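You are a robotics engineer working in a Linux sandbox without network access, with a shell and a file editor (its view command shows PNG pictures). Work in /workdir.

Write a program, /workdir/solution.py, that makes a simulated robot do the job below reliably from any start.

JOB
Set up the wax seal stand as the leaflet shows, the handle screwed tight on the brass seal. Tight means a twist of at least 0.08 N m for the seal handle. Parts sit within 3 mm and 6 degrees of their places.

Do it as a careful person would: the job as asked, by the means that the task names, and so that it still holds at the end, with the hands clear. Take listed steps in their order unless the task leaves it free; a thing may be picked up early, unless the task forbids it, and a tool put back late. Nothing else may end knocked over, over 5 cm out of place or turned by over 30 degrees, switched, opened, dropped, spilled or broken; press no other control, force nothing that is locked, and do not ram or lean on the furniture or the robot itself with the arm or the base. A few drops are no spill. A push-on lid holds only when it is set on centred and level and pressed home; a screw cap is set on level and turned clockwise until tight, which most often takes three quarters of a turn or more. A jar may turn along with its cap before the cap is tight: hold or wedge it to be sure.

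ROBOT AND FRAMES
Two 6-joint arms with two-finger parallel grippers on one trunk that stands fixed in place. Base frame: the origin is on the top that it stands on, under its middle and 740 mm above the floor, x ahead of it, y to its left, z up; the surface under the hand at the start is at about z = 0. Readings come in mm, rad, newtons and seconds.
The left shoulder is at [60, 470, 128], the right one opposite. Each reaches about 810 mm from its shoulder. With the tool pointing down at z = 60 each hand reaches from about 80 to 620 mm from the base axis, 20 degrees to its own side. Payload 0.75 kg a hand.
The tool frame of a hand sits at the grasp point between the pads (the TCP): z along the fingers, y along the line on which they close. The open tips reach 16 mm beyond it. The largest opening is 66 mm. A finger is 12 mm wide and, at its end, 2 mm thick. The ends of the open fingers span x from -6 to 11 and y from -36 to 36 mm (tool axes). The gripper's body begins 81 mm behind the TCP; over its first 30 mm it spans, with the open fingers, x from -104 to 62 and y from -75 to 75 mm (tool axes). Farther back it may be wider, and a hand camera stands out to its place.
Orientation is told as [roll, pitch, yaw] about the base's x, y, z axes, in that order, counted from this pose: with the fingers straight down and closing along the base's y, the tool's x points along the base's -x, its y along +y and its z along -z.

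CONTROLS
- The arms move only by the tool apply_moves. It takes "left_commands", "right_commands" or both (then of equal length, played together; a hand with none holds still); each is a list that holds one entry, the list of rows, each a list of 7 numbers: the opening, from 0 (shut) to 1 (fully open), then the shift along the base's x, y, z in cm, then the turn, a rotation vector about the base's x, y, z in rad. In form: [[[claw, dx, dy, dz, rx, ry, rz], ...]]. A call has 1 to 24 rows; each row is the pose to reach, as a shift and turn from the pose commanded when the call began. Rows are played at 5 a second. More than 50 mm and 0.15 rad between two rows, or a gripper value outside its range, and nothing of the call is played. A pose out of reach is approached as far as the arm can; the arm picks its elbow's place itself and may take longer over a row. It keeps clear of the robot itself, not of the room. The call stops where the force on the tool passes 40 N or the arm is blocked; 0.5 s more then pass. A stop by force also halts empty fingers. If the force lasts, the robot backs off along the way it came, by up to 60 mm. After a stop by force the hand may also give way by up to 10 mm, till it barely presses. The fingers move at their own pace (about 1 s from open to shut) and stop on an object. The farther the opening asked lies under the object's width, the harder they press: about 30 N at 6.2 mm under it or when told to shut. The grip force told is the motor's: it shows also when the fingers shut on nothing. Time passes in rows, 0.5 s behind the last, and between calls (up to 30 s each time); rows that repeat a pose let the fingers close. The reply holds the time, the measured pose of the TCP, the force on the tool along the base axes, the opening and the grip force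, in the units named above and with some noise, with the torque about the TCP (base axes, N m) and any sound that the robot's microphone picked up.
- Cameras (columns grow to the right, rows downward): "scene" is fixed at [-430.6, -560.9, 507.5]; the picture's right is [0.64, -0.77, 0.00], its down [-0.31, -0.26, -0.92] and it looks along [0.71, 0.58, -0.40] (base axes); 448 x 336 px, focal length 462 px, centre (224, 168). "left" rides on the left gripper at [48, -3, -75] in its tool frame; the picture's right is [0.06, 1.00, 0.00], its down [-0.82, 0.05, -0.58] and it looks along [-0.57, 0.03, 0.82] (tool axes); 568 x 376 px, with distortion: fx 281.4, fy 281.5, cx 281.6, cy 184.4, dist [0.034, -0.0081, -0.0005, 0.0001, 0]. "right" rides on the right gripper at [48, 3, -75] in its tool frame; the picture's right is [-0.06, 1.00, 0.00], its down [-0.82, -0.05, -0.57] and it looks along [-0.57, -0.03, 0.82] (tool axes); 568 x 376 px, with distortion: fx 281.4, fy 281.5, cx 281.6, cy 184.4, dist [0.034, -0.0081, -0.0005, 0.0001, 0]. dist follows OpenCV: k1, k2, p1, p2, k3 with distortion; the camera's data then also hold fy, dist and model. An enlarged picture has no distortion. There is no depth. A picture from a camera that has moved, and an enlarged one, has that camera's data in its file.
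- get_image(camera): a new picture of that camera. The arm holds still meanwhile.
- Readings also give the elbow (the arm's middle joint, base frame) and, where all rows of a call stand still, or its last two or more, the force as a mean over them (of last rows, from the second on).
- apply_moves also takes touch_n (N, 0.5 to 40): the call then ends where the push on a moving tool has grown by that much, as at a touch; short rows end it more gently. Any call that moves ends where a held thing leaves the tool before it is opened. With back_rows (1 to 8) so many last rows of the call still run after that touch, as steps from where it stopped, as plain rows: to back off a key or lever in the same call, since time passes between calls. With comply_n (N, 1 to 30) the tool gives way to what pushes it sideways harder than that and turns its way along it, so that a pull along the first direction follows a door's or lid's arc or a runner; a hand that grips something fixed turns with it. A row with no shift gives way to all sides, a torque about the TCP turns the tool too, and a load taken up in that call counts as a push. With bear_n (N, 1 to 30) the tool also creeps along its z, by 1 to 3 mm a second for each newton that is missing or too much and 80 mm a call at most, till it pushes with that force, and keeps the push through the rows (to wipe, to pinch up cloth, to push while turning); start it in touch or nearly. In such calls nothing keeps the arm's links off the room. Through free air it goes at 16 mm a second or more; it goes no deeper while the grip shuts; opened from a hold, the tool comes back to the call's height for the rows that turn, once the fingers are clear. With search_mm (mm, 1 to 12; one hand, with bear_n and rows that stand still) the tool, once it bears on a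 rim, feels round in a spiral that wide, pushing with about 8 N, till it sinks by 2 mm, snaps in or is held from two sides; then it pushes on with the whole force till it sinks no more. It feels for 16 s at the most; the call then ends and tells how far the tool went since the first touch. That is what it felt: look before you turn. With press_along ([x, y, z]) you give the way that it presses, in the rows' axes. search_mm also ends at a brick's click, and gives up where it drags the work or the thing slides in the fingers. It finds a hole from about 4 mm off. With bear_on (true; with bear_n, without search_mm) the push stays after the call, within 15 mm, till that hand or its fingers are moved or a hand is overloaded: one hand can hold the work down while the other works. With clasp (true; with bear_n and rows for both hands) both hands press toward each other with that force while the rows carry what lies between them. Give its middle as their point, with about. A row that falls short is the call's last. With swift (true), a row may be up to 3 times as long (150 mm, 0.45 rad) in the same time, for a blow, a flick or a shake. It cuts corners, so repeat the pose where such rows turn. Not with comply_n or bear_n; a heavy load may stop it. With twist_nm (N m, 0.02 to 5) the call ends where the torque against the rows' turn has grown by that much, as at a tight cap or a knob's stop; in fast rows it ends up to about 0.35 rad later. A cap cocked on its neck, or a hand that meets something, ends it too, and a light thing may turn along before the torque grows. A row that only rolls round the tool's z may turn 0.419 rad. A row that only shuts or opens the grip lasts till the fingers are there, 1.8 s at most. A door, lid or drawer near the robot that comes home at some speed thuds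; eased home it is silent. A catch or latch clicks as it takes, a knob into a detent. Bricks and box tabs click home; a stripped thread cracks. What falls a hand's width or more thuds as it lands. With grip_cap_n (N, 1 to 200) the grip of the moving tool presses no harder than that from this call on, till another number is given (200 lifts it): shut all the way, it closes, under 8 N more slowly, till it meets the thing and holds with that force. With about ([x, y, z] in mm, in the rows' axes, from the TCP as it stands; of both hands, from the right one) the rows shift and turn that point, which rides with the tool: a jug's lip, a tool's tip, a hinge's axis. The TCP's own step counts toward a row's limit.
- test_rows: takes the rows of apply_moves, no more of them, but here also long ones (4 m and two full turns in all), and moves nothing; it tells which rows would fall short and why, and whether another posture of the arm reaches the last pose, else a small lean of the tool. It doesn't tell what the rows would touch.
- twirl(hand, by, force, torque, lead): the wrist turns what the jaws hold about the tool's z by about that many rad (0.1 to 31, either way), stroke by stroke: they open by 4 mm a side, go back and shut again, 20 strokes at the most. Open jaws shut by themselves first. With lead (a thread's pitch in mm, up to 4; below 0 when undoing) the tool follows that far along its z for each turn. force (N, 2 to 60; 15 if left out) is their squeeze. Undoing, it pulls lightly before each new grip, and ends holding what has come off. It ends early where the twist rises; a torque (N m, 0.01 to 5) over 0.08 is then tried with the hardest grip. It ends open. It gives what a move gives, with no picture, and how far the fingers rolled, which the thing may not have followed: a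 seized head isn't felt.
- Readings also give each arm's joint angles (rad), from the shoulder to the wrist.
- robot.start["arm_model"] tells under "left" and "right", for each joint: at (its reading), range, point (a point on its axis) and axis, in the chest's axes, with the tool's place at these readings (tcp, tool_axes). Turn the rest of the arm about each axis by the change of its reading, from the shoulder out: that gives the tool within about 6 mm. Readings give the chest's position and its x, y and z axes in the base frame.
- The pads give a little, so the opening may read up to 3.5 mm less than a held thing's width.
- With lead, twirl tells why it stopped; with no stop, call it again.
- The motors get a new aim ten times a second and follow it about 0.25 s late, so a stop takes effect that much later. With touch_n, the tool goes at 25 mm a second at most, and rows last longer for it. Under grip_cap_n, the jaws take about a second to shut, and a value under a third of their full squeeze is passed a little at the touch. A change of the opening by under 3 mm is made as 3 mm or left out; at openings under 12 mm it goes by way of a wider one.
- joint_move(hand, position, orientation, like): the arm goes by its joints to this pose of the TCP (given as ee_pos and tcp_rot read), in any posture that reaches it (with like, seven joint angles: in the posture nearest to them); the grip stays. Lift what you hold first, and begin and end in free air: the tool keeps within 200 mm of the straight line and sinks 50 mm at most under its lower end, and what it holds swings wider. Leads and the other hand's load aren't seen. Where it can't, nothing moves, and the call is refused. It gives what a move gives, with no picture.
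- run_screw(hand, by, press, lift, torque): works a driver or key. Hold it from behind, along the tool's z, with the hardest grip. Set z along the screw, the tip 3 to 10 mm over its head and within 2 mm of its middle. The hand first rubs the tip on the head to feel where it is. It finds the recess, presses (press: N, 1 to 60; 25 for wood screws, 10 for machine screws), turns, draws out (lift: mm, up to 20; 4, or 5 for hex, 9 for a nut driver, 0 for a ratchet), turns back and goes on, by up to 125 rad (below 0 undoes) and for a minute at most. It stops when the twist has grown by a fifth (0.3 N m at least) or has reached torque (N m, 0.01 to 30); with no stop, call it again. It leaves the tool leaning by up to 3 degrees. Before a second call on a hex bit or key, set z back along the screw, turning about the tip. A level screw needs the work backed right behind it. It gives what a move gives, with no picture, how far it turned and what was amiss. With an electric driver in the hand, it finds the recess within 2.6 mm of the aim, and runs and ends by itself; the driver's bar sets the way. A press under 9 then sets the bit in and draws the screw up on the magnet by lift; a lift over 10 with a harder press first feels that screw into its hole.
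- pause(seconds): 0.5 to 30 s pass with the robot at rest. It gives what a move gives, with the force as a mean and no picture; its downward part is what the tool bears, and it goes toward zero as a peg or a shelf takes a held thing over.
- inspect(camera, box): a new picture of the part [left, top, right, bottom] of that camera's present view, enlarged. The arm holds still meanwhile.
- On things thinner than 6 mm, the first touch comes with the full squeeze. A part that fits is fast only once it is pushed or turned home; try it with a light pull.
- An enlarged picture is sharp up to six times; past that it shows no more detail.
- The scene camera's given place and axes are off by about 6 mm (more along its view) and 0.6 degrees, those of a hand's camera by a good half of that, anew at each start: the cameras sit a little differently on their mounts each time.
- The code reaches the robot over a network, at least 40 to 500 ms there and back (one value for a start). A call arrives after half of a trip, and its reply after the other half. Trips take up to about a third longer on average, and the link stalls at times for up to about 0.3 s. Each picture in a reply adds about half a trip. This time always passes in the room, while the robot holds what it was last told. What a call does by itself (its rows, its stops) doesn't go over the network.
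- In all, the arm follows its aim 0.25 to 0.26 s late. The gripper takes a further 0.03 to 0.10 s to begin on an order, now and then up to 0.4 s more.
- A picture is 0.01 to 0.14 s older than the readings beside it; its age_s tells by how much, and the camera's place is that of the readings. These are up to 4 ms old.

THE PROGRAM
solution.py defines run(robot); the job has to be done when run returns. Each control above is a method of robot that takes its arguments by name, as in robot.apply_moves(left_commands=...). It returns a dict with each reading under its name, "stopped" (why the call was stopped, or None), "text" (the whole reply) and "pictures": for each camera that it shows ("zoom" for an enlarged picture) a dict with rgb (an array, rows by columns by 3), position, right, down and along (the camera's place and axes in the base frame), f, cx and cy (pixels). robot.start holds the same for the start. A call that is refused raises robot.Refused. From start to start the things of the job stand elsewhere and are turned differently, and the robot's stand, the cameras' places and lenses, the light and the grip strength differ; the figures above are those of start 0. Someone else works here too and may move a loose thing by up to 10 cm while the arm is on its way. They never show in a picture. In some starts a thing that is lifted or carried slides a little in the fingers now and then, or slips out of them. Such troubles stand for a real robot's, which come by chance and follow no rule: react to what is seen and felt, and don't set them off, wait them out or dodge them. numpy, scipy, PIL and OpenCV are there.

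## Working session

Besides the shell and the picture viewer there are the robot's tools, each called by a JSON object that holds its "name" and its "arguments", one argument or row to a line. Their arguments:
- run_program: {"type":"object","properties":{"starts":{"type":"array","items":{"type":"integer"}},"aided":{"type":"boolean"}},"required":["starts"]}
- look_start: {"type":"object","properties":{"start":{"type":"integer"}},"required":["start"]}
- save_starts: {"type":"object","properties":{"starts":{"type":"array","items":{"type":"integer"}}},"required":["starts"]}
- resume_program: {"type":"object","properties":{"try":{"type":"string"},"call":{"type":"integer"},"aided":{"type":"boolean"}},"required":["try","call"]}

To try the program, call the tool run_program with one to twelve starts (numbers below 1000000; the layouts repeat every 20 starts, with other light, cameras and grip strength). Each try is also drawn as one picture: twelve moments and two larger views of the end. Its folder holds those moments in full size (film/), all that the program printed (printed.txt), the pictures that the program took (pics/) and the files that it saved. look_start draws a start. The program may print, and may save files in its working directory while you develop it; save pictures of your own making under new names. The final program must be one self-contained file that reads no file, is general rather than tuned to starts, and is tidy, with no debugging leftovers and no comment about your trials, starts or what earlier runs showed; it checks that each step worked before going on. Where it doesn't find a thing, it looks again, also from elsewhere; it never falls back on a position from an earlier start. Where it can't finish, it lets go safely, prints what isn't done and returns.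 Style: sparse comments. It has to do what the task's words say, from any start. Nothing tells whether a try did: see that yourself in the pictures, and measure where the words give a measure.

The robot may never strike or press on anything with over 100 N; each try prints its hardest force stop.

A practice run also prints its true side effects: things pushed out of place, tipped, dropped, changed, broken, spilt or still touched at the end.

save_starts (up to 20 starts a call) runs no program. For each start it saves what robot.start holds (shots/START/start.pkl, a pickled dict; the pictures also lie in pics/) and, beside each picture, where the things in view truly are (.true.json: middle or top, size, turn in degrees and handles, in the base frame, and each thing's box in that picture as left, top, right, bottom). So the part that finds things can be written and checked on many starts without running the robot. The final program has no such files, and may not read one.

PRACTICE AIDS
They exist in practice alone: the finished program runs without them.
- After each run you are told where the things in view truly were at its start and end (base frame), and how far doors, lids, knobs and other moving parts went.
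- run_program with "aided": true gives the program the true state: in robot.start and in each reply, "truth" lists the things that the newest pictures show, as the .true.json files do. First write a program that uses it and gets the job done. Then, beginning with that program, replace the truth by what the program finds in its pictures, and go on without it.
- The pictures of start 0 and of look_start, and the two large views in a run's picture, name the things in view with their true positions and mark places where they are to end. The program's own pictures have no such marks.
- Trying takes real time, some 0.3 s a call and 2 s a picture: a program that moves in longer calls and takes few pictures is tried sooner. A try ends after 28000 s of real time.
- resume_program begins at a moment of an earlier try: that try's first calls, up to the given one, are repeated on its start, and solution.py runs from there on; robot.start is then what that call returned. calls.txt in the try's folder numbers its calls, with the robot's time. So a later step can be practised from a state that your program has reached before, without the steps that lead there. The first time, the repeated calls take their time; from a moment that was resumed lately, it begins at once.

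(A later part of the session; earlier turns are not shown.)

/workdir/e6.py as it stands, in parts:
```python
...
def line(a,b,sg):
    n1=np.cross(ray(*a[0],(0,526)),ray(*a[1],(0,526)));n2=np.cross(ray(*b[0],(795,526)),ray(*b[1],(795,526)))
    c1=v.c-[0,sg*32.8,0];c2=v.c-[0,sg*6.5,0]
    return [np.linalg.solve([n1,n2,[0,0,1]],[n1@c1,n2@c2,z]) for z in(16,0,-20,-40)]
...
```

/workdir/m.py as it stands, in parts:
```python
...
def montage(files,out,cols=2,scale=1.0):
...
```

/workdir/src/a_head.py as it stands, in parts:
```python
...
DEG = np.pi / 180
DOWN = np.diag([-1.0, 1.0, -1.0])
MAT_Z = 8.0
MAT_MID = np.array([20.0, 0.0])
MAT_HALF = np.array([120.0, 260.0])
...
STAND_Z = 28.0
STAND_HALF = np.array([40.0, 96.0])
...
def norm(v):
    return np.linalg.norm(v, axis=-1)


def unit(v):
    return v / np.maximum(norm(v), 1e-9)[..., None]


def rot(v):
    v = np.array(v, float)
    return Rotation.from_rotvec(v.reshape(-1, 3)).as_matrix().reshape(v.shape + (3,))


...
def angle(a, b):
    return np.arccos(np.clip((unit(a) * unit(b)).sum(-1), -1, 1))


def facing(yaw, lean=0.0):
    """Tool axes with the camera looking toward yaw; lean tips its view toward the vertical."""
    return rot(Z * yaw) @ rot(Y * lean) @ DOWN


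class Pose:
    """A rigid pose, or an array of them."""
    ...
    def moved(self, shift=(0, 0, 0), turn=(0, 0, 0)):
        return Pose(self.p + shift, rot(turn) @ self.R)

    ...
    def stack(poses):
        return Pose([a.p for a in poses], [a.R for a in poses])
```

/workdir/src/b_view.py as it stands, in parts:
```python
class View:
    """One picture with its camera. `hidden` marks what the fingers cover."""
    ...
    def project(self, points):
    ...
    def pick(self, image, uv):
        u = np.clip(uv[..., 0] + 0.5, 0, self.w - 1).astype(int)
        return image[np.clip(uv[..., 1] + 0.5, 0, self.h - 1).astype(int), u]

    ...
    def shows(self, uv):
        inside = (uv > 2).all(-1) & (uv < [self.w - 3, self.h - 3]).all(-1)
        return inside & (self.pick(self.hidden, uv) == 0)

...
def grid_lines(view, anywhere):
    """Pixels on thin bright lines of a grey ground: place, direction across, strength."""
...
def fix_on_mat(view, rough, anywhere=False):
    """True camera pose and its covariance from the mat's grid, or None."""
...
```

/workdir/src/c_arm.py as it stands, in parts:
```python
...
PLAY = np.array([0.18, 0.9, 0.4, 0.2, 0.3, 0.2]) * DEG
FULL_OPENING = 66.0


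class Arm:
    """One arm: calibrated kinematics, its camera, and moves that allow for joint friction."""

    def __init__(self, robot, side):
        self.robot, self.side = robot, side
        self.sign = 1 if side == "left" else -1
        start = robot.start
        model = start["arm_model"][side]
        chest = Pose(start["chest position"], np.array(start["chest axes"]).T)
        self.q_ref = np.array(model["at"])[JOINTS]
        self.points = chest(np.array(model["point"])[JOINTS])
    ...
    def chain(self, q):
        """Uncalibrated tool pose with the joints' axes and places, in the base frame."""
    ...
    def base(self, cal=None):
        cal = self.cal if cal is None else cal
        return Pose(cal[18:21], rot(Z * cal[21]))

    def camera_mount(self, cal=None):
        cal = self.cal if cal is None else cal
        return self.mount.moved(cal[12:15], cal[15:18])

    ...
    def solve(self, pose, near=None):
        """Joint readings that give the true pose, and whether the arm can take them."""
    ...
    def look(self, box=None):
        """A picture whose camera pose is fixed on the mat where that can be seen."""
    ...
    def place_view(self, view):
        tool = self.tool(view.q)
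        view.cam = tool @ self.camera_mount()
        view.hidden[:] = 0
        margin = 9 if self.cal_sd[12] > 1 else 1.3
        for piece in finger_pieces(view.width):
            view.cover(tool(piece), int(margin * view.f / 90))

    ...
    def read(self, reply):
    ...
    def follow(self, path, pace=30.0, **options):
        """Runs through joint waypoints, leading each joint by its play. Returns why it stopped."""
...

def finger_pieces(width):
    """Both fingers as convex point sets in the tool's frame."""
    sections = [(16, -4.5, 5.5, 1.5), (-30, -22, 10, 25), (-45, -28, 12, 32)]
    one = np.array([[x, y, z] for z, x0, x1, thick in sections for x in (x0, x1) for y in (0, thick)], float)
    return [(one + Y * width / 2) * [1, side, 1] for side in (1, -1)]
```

View /workdir/v/a.png

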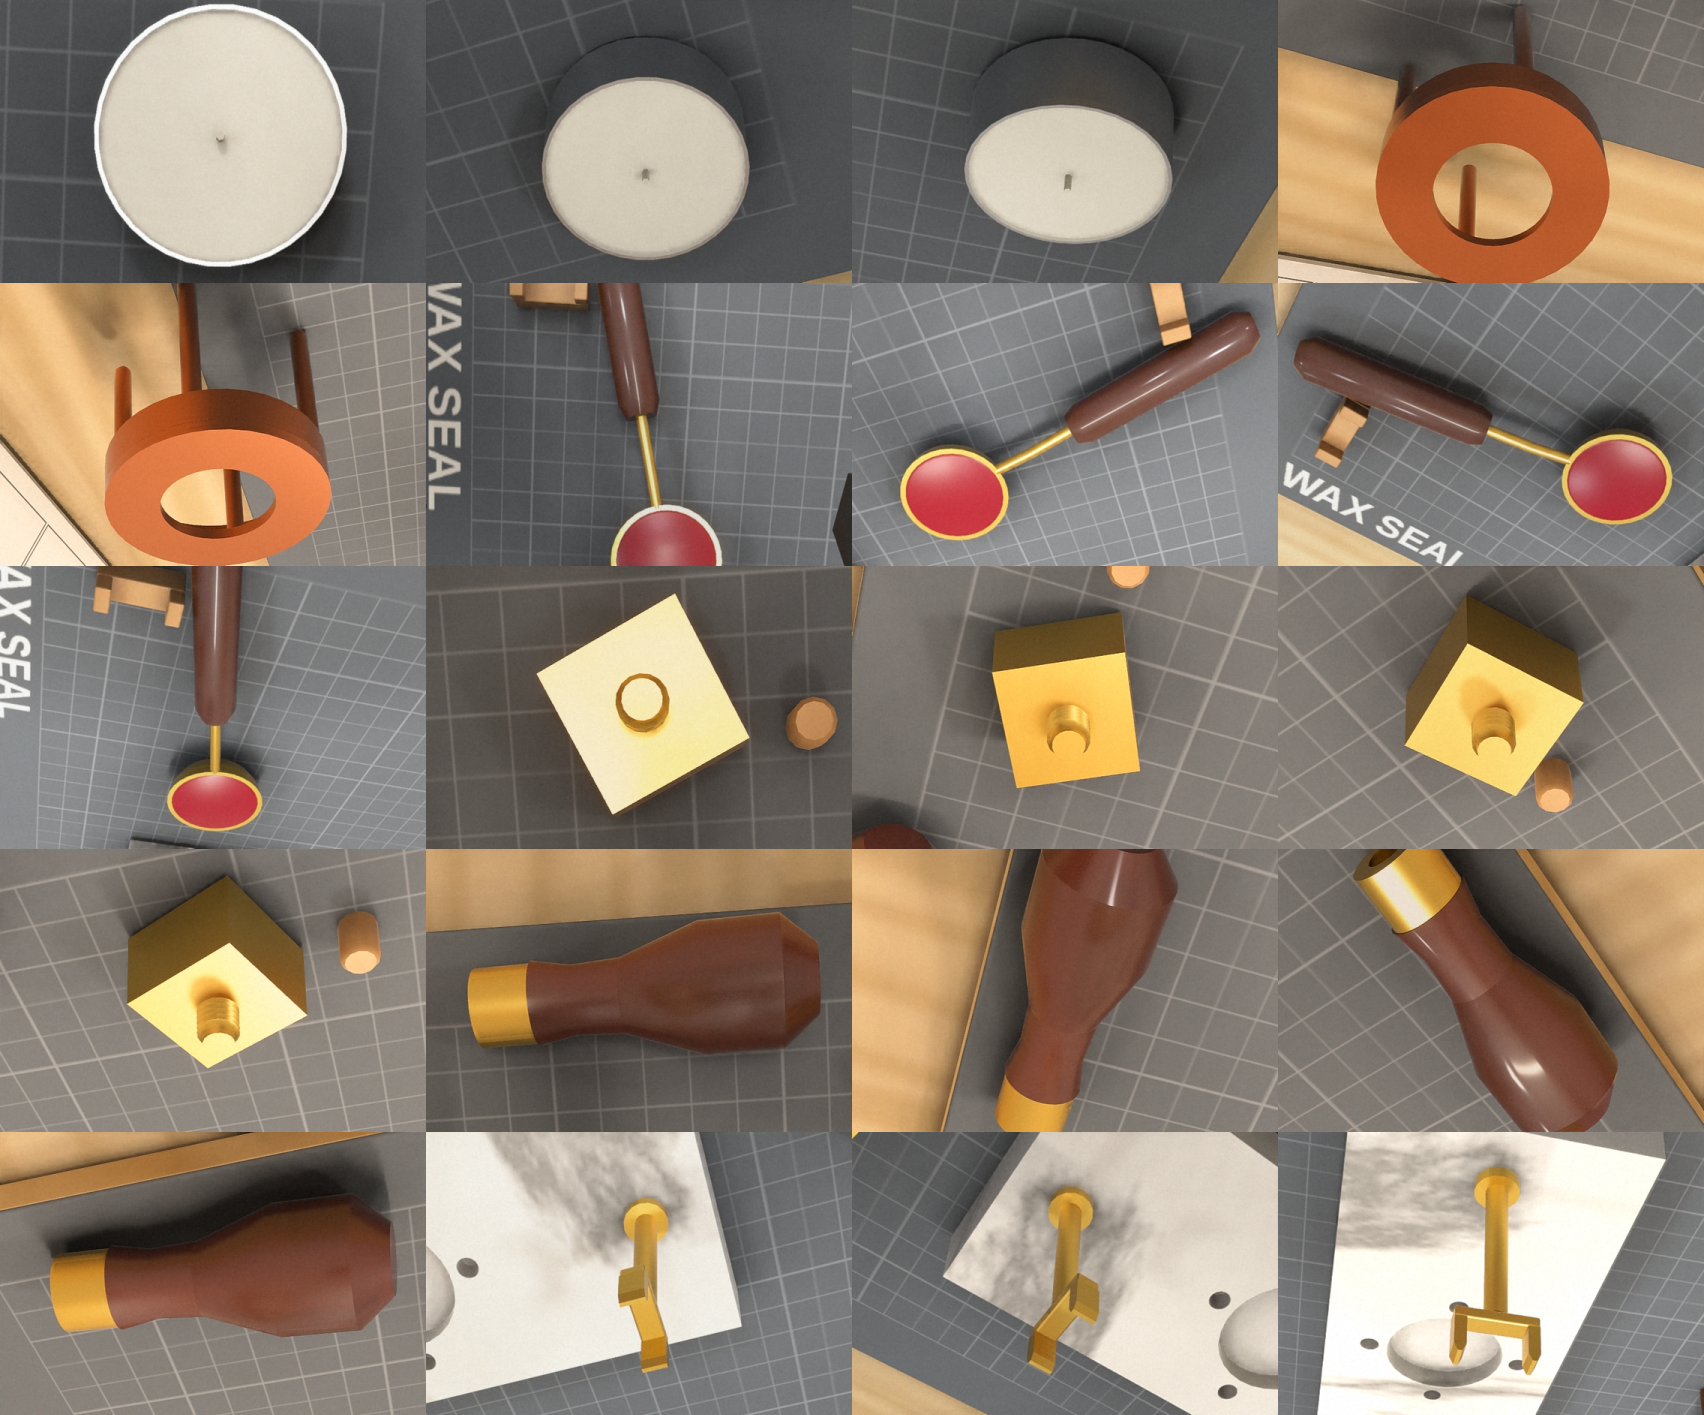

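View /workdir/v/b.png

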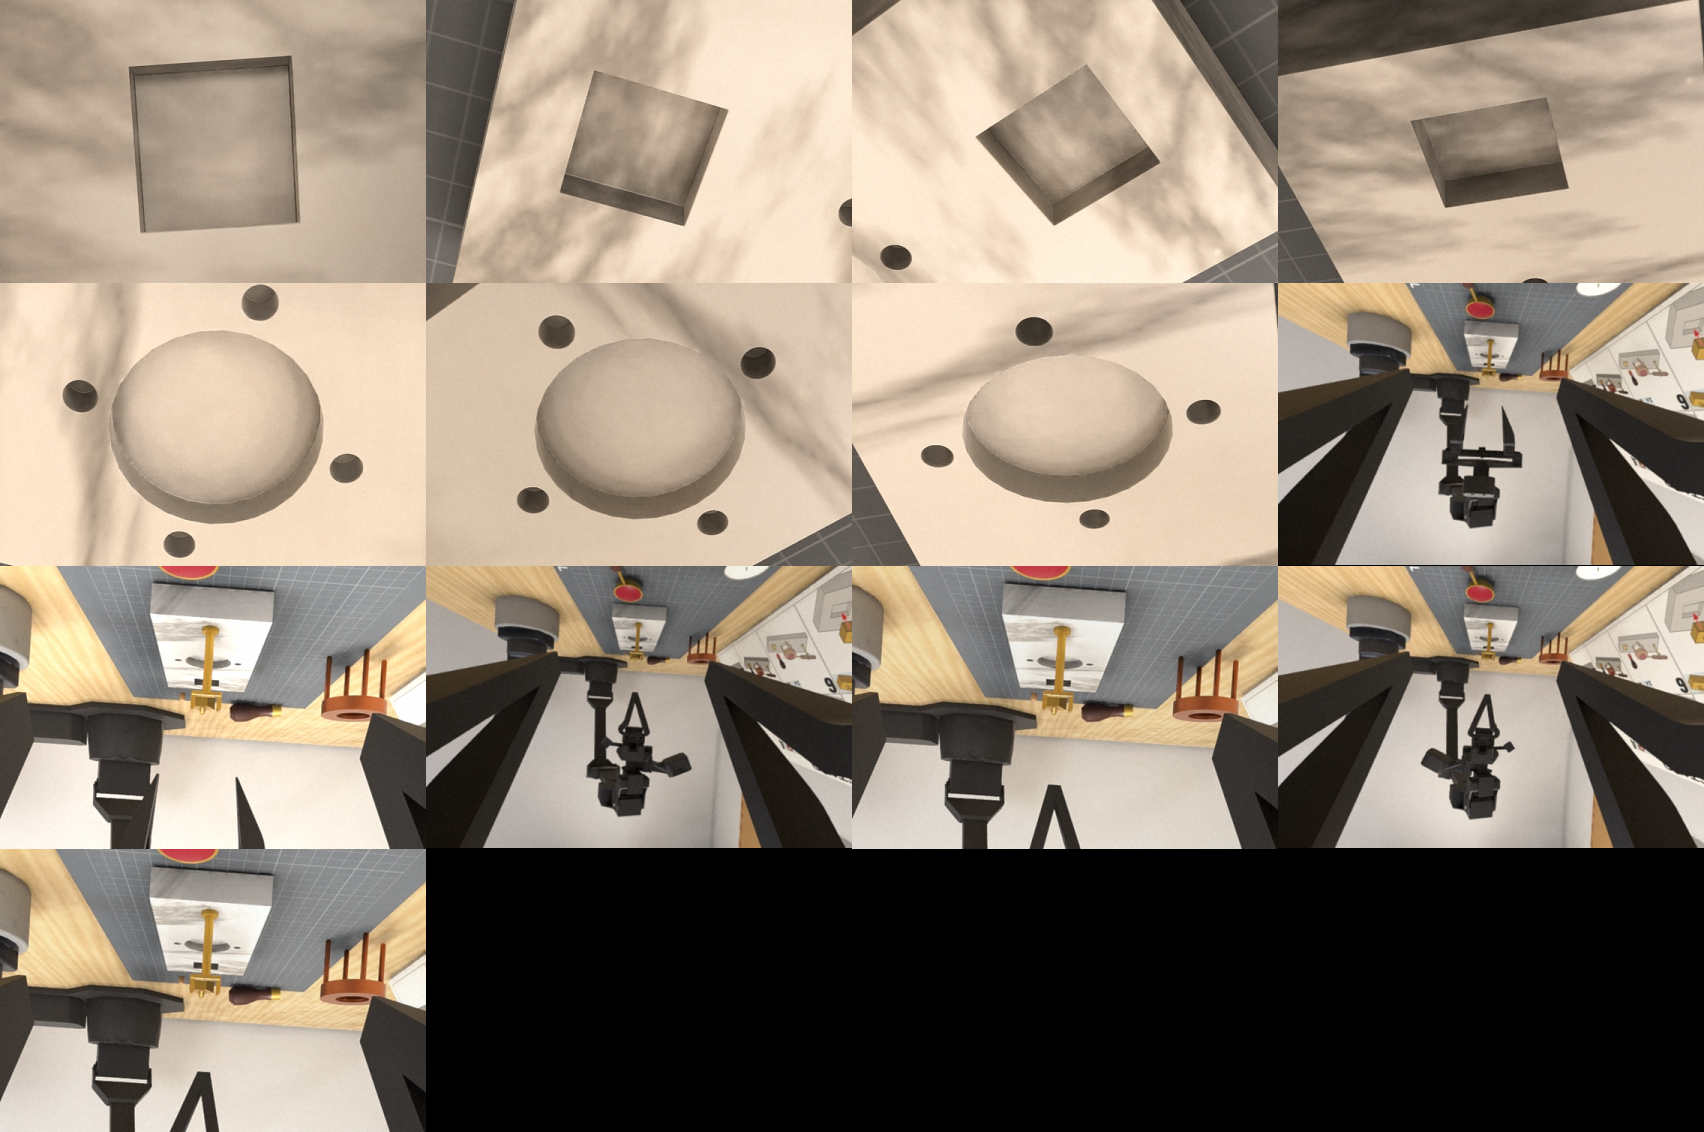

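```bash
cd /workdir; cat > dv.py <<'E'
import pickle,m,sys
exec(open('src/a_head.py').read()+open('src/b_view.py').read()+open('src/c_arm.py').read())
np.set_printoptions(suppress=True,linewidth=200,precision=2)
def mk(e):
    v=View(dict(rgb=e['rgb'],f=e['K'][0,0],fy=e['K'][1,1],cx=e['K'][0,2],cy=e['K'][1,2],dist=e['dist'],position=e['p'],right=e['R'][:,0],down=e['R'][:,1],along=e['R'][:,2])); return v
def plane(v,o,a,b,ra,rb,k,g=10,gam=1):
    j,i=np.mgrid[0:int((rb[1]-rb[0])*k),0:int((ra[1]-ra[0])*k)]
    P=np.array(o,float)+(ra[0]+i/k)[...,None]*a+(rb[1]-j/k)[...,None]*b
    uv=v.project(P).astype('f4'); im=cv2.remap((255*(v.rgb[...,::-1]/255)**gam).astype('u1'),uv[...,0],uv[...,1],cv2.INTER_CUBIC); ov=im.copy()
    for s in range(-400,400,g):
        cv2.line(ov,(int((s-ra[0])*k),0),(int((s-ra[0])*k),2000),(0,255,0)); cv2.line(ov,(0,int((rb[1]-s)*k)),(2000,int((rb[1]-s)*k)),(0,255,0))
    im=cv2.addWeighted(im,.7,ov,.3,0)
    for s in range(-400,400,2*g):
        cv2.putText(im,str(s),(int((s-ra[0])*k),12),0,.4,(255,0,255)); cv2.putText(im,str(s),(0,int((rb[1]-s)*k)),0,.4,(255,0,255))
    return im
E
cat > e7.py <<'E'
from dv import *
G=pickle.load(open('runs/006_start9/geo.pkl','rb')); ims=[]
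for i,ax in((29,1),(31,0)):
    e=G[i]; p,R,w=e['tools']['right']; ims.append(plane(mk(e),p,R[:,ax],R[:,2],(-125,100),(-230,30),2.6,gam=.6))
e=G[21]; ims.append(plane(mk(e),[0,78,0],X,Z,(-30,30),(20,95),8,5))
m.montage(ims,'v/a.png',3)
S=np.array([195,-25,0]); ims=[]
def along(v,c,a,ra,rb,k,g):
    b=unit(np.cross(a,c-v.cam.p)); return plane(v,c,a,b,ra,rb,k,g)
c=np.array([264,-268,20.])-S
v=mk(G[15]); print(v.cam.p-c)
ims.append(along(v,c,np.array([np.sin(84*DEG),0,np.cos(84*DEG)]),(-40,40),(-17,17),10,2))
v=mk(G[8]); a=rot(Z*-77*DEG)@X; ims.append(plane(v,np.array([170,168,15.])-S,a,np.cross(Z,a),(-70,70),(-28,28),6,5))
ims.append(plane(mk(G[22]),[0,-68,28],Y,X,(-20,20),(-17,17),10,2)[:,:])
ims.append(plane(mk(G[26]),[0,0,28],Y,X,(-32,32),(-32,32),8,2))
m.montage(ims,'v/b.png',2)
E
python3 e7.py
```

```text
[ -1.95  21.66 196.54]
```

View /workdir/v/a.png

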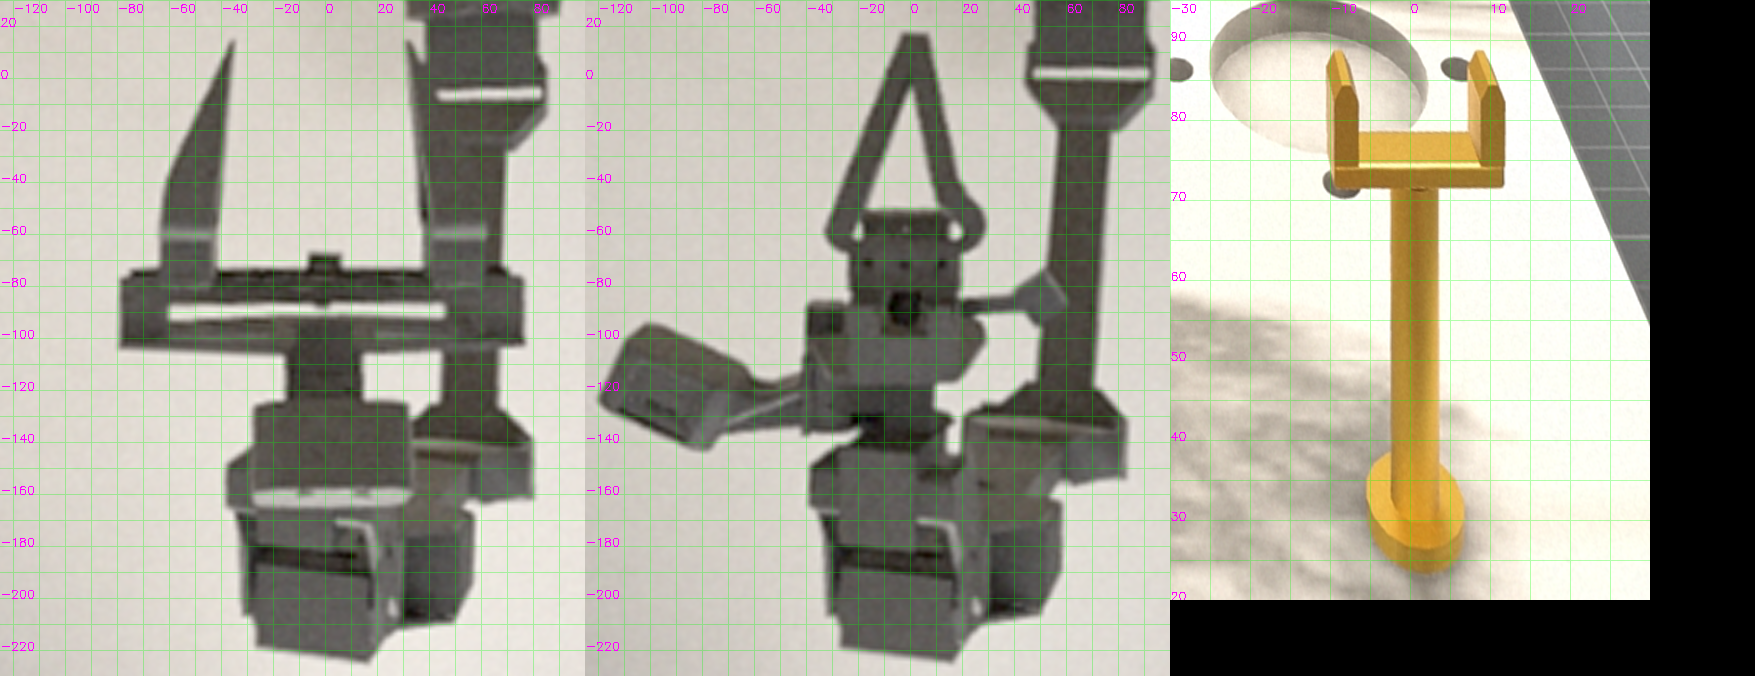

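View /workdir/v/b.png

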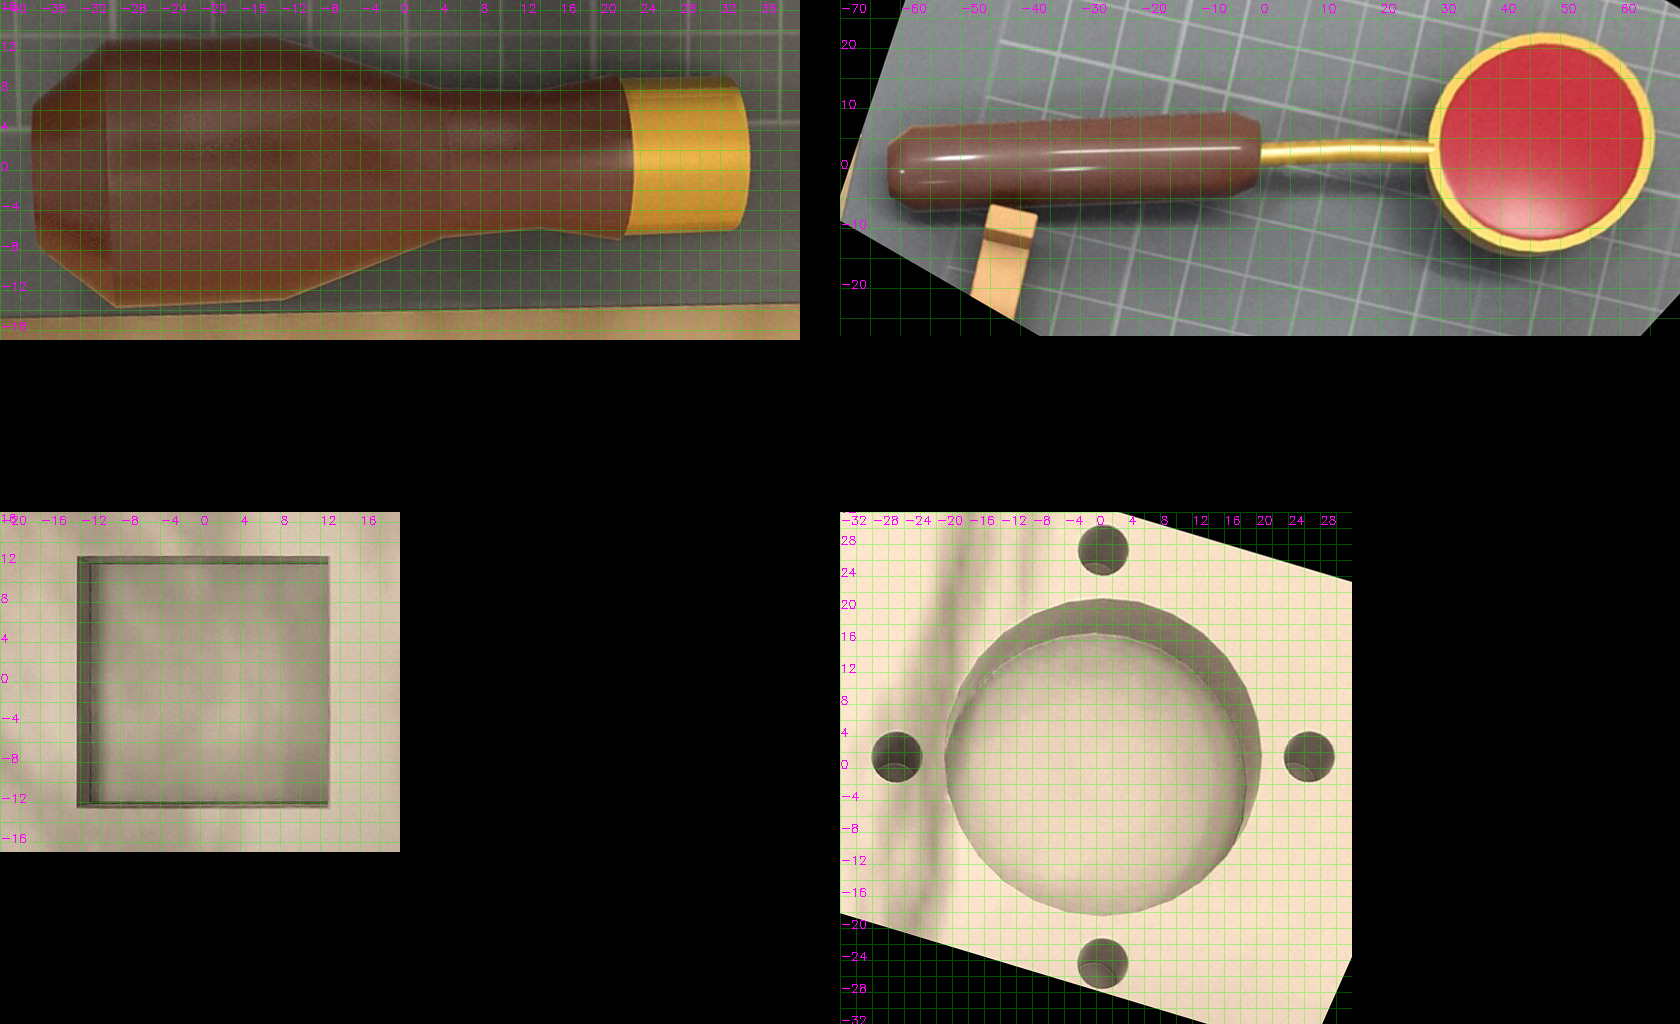

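```bash
cd /workdir; python3 - <<'E'
import re
s=open('src/c_arm.py').read()
i=s.index('def finger_pieces')
s=s[:i]
s=s.replace('''FULL_OPENING = 66.0
''','''FULL_OPENING = 66.0
# Cuts through a finger: z, x from, x to, y from, y to (y counted from the pad's face).
FINGER = np.array([[16.5, -4, 5.6, 0, 1.5], [8, -7.5, 7, 0.2, 5], [0, -10.5, 9, 0.5, 9], [-12, -15, 11.5, 1.3, 14],
                   [-25, -20, 14, 2.3, 20], [-42, -27, 20, 3.5, 28], [-60, -33, 28, 5, 28]])
# The gripper's body as balls: x, y, z, radius.
BODY = np.array([[-6, y, -95, 36] for y in (-58, -29, 0, 29, 58)]
                + [[50, 0, -86, 20], [-92, 0, -120, 42], [-55, 0, -125, 28], [0, 0, -150, 50], [0, 0, -200, 50]], float)


def finger_points(width, cuts=FINGER):
    one = np.array([[x, y, c[0]] for c in cuts for x in (c[1], (c[1] + c[2]) / 2, c[2]) for y in c[3:]])
    return [(one + Y * width / 2) * [1, side, 1] for side in (1, -1)]
''')
s=s.replace("for piece in finger_pieces(view.width):","for piece in finger_points(view.width, FINGER[:6]):")
open('src/c_arm.py','w').write(s)
E
cat > src/e_room.py <<'E'
class Block:
    """An obstacle: a box whose edges along its own z are rounded."""

    def __init__(self, middle, half, rounding=0.0, R=np.eye(3)):
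        self.pose, self.half, self.rounding = Pose(middle, R), np.array(half, float), rounding

    def at(self, pose):
        pose = pose @ self.pose
        return Block(pose.p, self.half, self.rounding, pose.R)

    def distance(self, points):
        d = np.abs((points - self.pose.p) @ self.pose.R) - self.half
        flat = d[..., :2] + self.rounding
        side = norm(np.maximum(flat, 0)) + np.minimum(flat.max(-1), 0) - self.rounding
        return np.hypot(np.maximum(side, 0), np.maximum(d[..., 2], 0)) + np.minimum(np.maximum(side, d[..., 2]), 0)


def drum(middle, radius, half_length, R=np.eye(3)):
    return Block(middle, [radius, radius, half_length], radius, R)


GROUND = [Block([0, 0, -100], [2000, 2000, 100]), Block([*MAT_MID, 0], [*MAT_HALF, MAT_Z])]
STAND = Block([0, 0, 0], [*STAND_HALF, STAND_Z])
FORK = [drum([0, 78, 50], 5, 25), Block([0, 78, 80], [11, 4, 7])]
PEG_AND_REST = [drum([-28, -218, 9], 4.5, 10), Block([-56, 234, 10], [14, 5, 10])]
# The leaflet leans back from somewhere behind the mat; all that room is kept out of.
LEAFLET = Block(np.array([160, 0, 0]) + rot(Y * 23 * DEG) @ [150, 0, 140], [150, 600, 170], R=rot(Y * 23 * DEG))


def ground_level(points):
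    return MAT_Z * (np.abs(points[..., :2] - MAT_MID) < MAT_HALF).all(-1)


def gap(points, blocks):
    return np.min([block.distance(points) for block in blocks], axis=0)


def hand_balls(width):
    fingers = np.concatenate(finger_points(width))
    return np.r_[np.c_[fingers, np.zeros(len(fingers))], BODY]


def arm_balls(arm, q):
    """Middles of balls along the forearm and the hand, for keeping the arms apart."""
    tool, _, joints = arm.chain(q)
    elbow, wrist = joints[..., 2, :], joints[..., 4, :]
    forearm = np.stack([elbow + (wrist - elbow) * k for k in (0, 0.25, 0.5, 0.75)], -2)
    return arm.base()(forearm), arm.base()(tool(np.r_[BODY[:, :3], [[0, 0, -45], [0, 0, -10]]]))


def clearance(arm, q, blocks, width, other=None, load=None):
    """Least gap between the arm (with a load of points in the tool's frame) and its surroundings."""
    balls = hand_balls(width)
    if load is not None:
        balls = np.r_[balls, np.c_[load, np.zeros(len(load))]]
    least = (gap(arm.tool(q)(balls[:, :3]), blocks) - balls[:, 3]).min(-1)
    forearm, hand = arm_balls(arm, q)
    least = np.minimum(least, gap(forearm, blocks).min(-1) - 45)
    # An elbow that leans out past its own base may meet a wall.
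    elbow = arm.chain(q)[2][..., 2, :]
    least = np.minimum(least, 55 - arm.sign * (elbow[..., 1] - arm.points[1, 1]))
    if other is not None:
        mine, theirs = np.concatenate([forearm, hand], -2), np.concatenate(arm_balls(other, other.q))
        least = np.minimum(least, norm(mine[..., None, :] - theirs).min((-1, -2)) - 100)
    return least


E
cat > src/dev_collect.py <<'E'
import pickle
def colour_classes(view):
    soft=cv2.GaussianBlur(view.rgb,(0,0),1.5); return soft
def locate(arm,view):
    fix=fix_on_mat(view,True,True)
    if fix is None: return None
    view.cam=fix[0]
    soft=cv2.GaussianBlur(view.rgb,(0,0),2)
    uv=grid_lines(view,True)[0]; grey=np.median(view.pick(soft,uv),0)
    rel=np.log(soft/grey+.02); warm=rel[...,0]-rel[...,2]; lum=rel.mean(2)
    kinds=np.where(warm>.28,0,np.where(lum>.35,2,1))
    g=np.mgrid[-125:170:10,-295:300:10].reshape(2,-1).T*1.
    want=(np.abs(g-MAT_MID)<MAT_HALF).all(1)*1+(np.abs(g)<STAND_HALF).all(1)
    P=np.c_[g,np.array([0,MAT_Z,STAND_Z])[want]]
    S=np.mgrid[0:501:50,-300:301:50].reshape(2,-1).T*1.
    uv=view.project(P+np.c_[S,0*S[:,0]][:,None]); seen=view.shows(uv)
    sc=((view.pick(kinds,uv)==want)*2.-1)*seen*np.where(want==2,3,1)
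    sc=sc.sum(1); o=np.argsort(-sc)
    return S[o[0]],sc[o[:2]],fix
def run(robot):
    T={t['name']:t for t in robot.start['truth']}
    arms=[Arm(robot,s) for s in('left','right')]; out=[]; S=np.array(T['marble stand']['centre'])*[1,1,0]
    def keep(v,tag):
        a=v.arm
        out.append(dict(tag=tag,rgb=v.rgb.astype('u1'),K=v.K,dist=v.dist,p=v.cam.p,R=v.cam.R,q=v.q,width=v.width,fixed=v.fixed,tool=(a.tool().p,a.tool().R),mount=(a.camera_mount().p,a.camera_mount().R),side=a.side,truth=a.reply.get('truth'),cal=a.cal.copy()))
    def blocks(a): return GROUND+[STAND,LEAFLET]+FORK+[drum([0,0,0],55,110).at(a.base()),drum([-15,0,0],35,500).at(a.base()),Block([0,0,0],[300,500,62])]
    def aim(a,P,dist,yaw0,slant,row=-.33):
        c=np.array([(y,l,d) for y in np.arange(0,360,15) for l in(-30,-15,0,15,30) for d in(1,1.2)])
        Rm=rot(Z*c[:,:1]*DEG)@rot(Y*c[:,1:2]*DEG)@DOWN; cam=Pose(0*c,Rm)@a.camera_mount(); d=cam.R@unit(np.array([0,row,1]))
        q,ok=a.solve(Pose(P-d*dist*c[:,2:]-cam.p,Rm)); cl=clearance(a,q,blocks(a),66,arms[a is arms[0]])
        cost=np.abs(angle(d,-Z)/DEG-slant)/10+np.abs((c[:,0]-yaw0+180)%360-180)/40+c[:,2]*3+np.where(ok&(cl>15),0,99)
        k=cost.argmin()
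        if cost[k]>90: print('none',P); return False
        path=np.linspace(a.q,q[k],12); cl=clearance(a,path,blocks(a),66)
        if cl.min()<0:
            for qq in (a.q,q[k]):
                up,_=a.solve(a.tool(qq).moved([0,0,40]),qq); a.follow([up])
        s=a.follow([q[k]])
        if s: print(s)
        return True
    def park(a):
        q,ok=a.solve(a.base()@Pose([300,a.sign*440,220],facing(-a.sign*.3))); s=a.follow([q])
        if s: print(s)
    for a in arms:
        q,ok=a.solve(Pose([250,a.sign*170,210],facing(-a.sign*60*DEG,20*DEG))); s=a.follow([q])
        if s: print(s)
    for a in arms:
        v=a.look(); keep(v,'first'); r=locate(a,v); print(r and (r[0]-S[:2],r[1]),end=' ')
        a.cal[18:21]=a.cal_mean[18:21]=-S; a.place_view(v); a.fix(v); keep(v,'survey')
    for a in arms: park(a)
    for a in arms:
        for P,yaw,sl in(([80,230,10],20,15),([-90,230,10],170,15),([-40,40,10],110,15),([90,40,10],40,20)):
            if aim(a,np.array(P)*[1,a.sign,1.],290,-a.sign*yaw,sl,-.25): keep(a.fix(a.look()),'survey')
        keep(a.look([140,60,424,248]),'finger')
        T.update({t['name']:t for t in a.reply['truth']})
        for name in('tea light','wax stove','melting spoon','brass seal','seal handle'):
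            if name not in T: continue
            P=np.array(T[name]['centre'])-S
            if (P[1]>0)!=(a.sign>0): continue
            for yaw,dist,sl in((50,200,25),(130,170,20)):
                if aim(a,P,dist,-a.sign*yaw,sl): keep(a.fix(a.look()),name)
        park(a)
    print(''.join('01'[e['fixed']] for e in out if e['tag'] not in('first','finger')))
    pickle.dump((out,S),open('col.pkl','wb'))
E
cat src/a_head.py src/b_view.py src/c_arm.py src/e_room.py src/dev_collect.py > solution.py; python3 -c "import solution"
```

```text
(no output)
```

{"name": "run_program", "arguments": {
  "starts": [21,23,24,30,34,37],
  "aided": true
}}

```text
start 21: the program ran to its end; ended at 83 s after 46 calls; force stops 0; side effects: none; picture: runs/007_start21/film.png
truly, at the start (base frame, mm): tea light middle [334.0, 185.0, 15.0], turned -46.0 degrees; wax stove middle [357.0, 35.0, 35.0], turned -45.0 degrees; melting spoon middle [170.0, 222.0, 14.0], turned 7.0 degrees; brass seal middle [132.0, -231.0, 17.0], turned -123.0 degrees; seal handle middle [227.0, -133.0, 20.0], turned -179.0 degrees; marble stand middle [245.0, 25.0, 47.0], turned -90.0 degrees; wax seal board middle [265.0, 25.0, 10.0], turned -90.0 degrees; wax seal stand leaflet middle [526.0, -28.0, 133.0], turned -89.0 degrees
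truly, at the end (base frame, mm): tea light middle [334.0, 185.0, 15.0], turned -46.0 degrees; wax stove middle [357.0, 35.0, 35.0], turned -45.0 degrees; melting spoon middle [170.0, 222.0, 14.0], turned 7.0 degrees; brass seal middle [132.0, -231.0, 17.0], turned -123.0 degrees; seal handle middle [227.0, -133.0, 20.0], turned -179.0 degrees; jute twine middle [580.0, -405.0, 37.0], turned 90.0 degrees; envelope pack middle [570.0, 515.0, 10.0], turned -83.0 degrees
(array([  5., -25.]), array([828., 551.])) (array([  5., -25.]), array([786., 478.])) 11111111111111111111

start 23: the program ran to its end; ended at 90 s after 48 calls; force stops 0; side effects: none; picture: runs/007_start23/film.png
truly, at the start (base frame, mm): tea light middle [290.0, 8.0, 15.0], turned -75.0 degrees; wax stove middle [281.0, -138.0, 35.0], turned 162.0 degrees; melting spoon middle [241.0, 254.0, 15.0], turned 14.0 degrees; seal handle middle [300.0, -233.0, 17.0], turned -90.0 degrees; wax seal stand leaflet middle [480.0, 91.0, 133.0], turned -86.0 degrees; marble stand middle [195.0, 25.0, 47.0], turned -90.0 degrees; wax seal board middle [215.0, 25.0, 10.0], turned -90.0 degrees; jute twine middle [530.0, -405.0, 37.0], turned 90.0 degrees
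truly, at the end (base frame, mm): tea light middle [290.0, 8.0, 15.0], turned -75.0 degrees; wax stove middle [281.0, -138.0, 35.0], turned 162.0 degrees; melting spoon middle [241.0, 254.0, 15.0], turned 14.0 degrees; seal handle middle [300.0, -233.0, 17.0], turned -90.0 degrees; jute twine middle [530.0, -405.0, 37.0], turned 90.0 degrees; envelope pack middle [520.0, 515.0, 10.0], turned -83.0 degrees; wax seal stand leaflet middle [480.0, 91.0, 133.0], turned -86.0 degrees
(array([ 5., 25.]), array([671., 538.])) (array([ 5., 25.]), array([609., 465.])) 11111111111111111111

start 24: the program ran to its end; ended at 83 s after 46 calls; force stops 0; side effects: none; picture: runs/007_start24/film.png
truly, at the start (base frame, mm): tea light middle [256.0, 159.0, 15.0], turned -71.0 degrees; wax stove middle [357.0, -197.0, 35.0], turned 124.0 degrees; melting spoon middle [140.0, 169.0, 12.0], turned -74.0 degrees; brass seal middle [151.0, -242.0, 21.0], turned 65.0 degrees; marble stand middle [245.0, -25.0, 47.0], turned -90.0 degrees; wax seal board middle [265.0, -25.0, 10.0], turned -90.0 degrees; wax seal stand leaflet middle [524.0, 43.0, 133.0], turned -87.0 degrees; jute twine middle [580.0, -455.0, 37.0], turned 90.0 degrees; iron chase middle [215.0, -25.0, -173.0], turned -90.0 degrees; letterpress board middle [265.0, -25.0, -186.0], turned -90.0 degrees
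truly, at the end (base frame, mm): tea light middle [256.0, 159.0, 15.0], turned -71.0 degrees; wax stove middle [357.0, -197.0, 35.0], turned 124.0 degrees; melting spoon middle [140.0, 169.0, 12.0], turned -74.0 degrees; brass seal middle [151.0, -242.0, 21.0], turned 65.0 degrees; seal handle middle [161.0, -193.0, 19.0], turned -178.0 degrees; jute twine middle [580.0, -455.0, 37.0], turned 90.0 degrees; envelope pack middle [570.0, 465.0, 10.0], turned -83.0 degrees
None (array([  5., -25.]), array([980., 668.])) 11111111111111111111

start 30: the program ran to its end; ended at 84 s after 48 calls; force stops 0; side effects: none; picture: runs/007_start30/film.png
truly, at the start (base frame, mm): tea light middle [233.0, 233.0, 15.0], turned -117.0 degrees; wax stove middle [299.0, -62.0, 35.0], turned 71.0 degrees; melting spoon middle [77.0, 245.0, 12.0], turned 38.0 degrees; brass seal middle [271.0, -232.0, 21.0], turned -155.0 degrees; seal handle middle [96.0, -65.0, 18.0], turned 66.0 degrees; wax seal stand leaflet middle [469.0, 151.0, 133.0], turned -93.0 degrees; marble stand middle [195.0, 25.0, 47.0], turned -90.0 degrees; wax seal board middle [215.0, 25.0, 10.0], turned -90.0 degrees; envelope pack middle [520.0, 515.0, 10.0], turned -83.0 degrees; jute twine middle [530.0, -405.0, 37.0], turned 90.0 degrees
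truly, at the end (base frame, mm): tea light middle [233.0, 233.0, 15.0], turned -117.0 degrees; wax stove middle [299.0, -62.0, 35.0], turned 71.0 degrees; melting spoon middle [77.0, 245.0, 12.0], turned 38.0 degrees; brass seal middle [271.0, -232.0, 21.0], turned -155.0 degrees; seal handle middle [96.0, -65.0, 18.0], turned 66.0 degrees; jute twine middle [530.0, -405.0, 37.0], turned 90.0 degrees; envelope pack middle [520.0, 515.0, 10.0], turned -83.0 degrees; wax seal stand leaflet middle [469.0, 151.0, 133.0], turned -93.0 degrees
(array([ 5., 25.]), array([623., 482.])) (array([  5., -25.]), array([577., 469.])) 11111111111111111111

start 34: the program ran to its end; ended at 91 s after 48 calls; force stops 0; side effects: none; picture: runs/007_start34/film.png
truly, at the start (base frame, mm): tea light middle [298.0, 97.0, 15.0], turned 177.0 degrees; wax stove middle [298.0, -86.0, 35.0], turned -18.0 degrees; melting spoon middle [91.0, 231.0, 11.0], turned -125.0 degrees; brass seal middle [117.0, -133.0, 21.0], turned 107.0 degrees; seal handle middle [28.0, -265.0, 12.0], turned -123.0 degrees; wax seal stand leaflet middle [479.0, 112.0, 133.0], turned -90.0 degrees; marble stand middle [195.0, 25.0, 47.0], turned -90.0 degrees; wax seal board middle [215.0, 25.0, 10.0], turned -90.0 degrees; jute twine middle [530.0, -405.0, 37.0], turned 90.0 degrees
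truly, at the end (base frame, mm): tea light middle [298.0, 97.0, 15.0], turned 177.0 degrees; wax stove middle [298.0, -86.0, 35.0], turned -18.0 degrees; melting spoon middle [91.0, 231.0, 11.0], turned -125.0 degrees; brass seal middle [117.0, -133.0, 21.0], turned 107.0 degrees; seal handle middle [28.0, -265.0, 12.0], turned -123.0 degrees; jute twine middle [530.0, -405.0, 37.0], turned 90.0 degrees; envelope pack middle [520.0, 515.0, 10.0], turned -83.0 degrees; wax seal stand leaflet middle [479.0, 112.0, 133.0], turned -90.0 degrees
(array([ 5., 25.]), array([750., 546.])) (array([  5., -25.]), array([519., 427.])) 11111111111111111111

start 37: the program ran to its end; ended at 83 s after 44 calls; force stops 0; side effects: none; picture: runs/007_start37/film.png
truly, at the start (base frame, mm): tea light middle [338.0, 5.0, 14.0], turned 94.0 degrees; wax stove middle [294.0, -75.0, 35.0], turned -167.0 degrees; melting spoon middle [86.0, 197.0, 12.0], turned -17.0 degrees; brass seal middle [175.0, -152.0, 21.0], turned -17.0 degrees; seal handle middle [124.0, -187.0, 20.0], turned -61.0 degrees; wax seal stand leaflet middle [492.0, -61.0, 133.0], turned -89.0 degrees; marble stand middle [195.0, -25.0, 47.0], turned -90.0 degrees; wax seal board middle [215.0, -25.0, 10.0], turned -90.0 degrees; jute twine middle [530.0, -455.0, 37.0], turned 90.0 degrees
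truly, at the end (base frame, mm): tea light middle [338.0, 5.0, 14.0], turned 94.0 degrees; wax stove middle [280.0, -13.0, 35.0], turned -167.0 degrees; melting spoon middle [86.0, 197.0, 12.0], turned -17.0 degrees; brass seal middle [175.0, -152.0, 21.0], turned -17.0 degrees; seal handle middle [124.0, -187.0, 20.0], turned -61.0 degrees; jute twine middle [530.0, -455.0, 37.0], turned 90.0 degrees; envelope pack middle [520.0, 465.0, 10.0], turned -83.0 degrees; wax seal stand leaflet middle [492.0, -61.0, 133.0], turned -89.0 degrees
(array([  5., -25.]), array([527., 433.])) (array([  5., -25.]), array([602., 450.])) 111111111111111111
```

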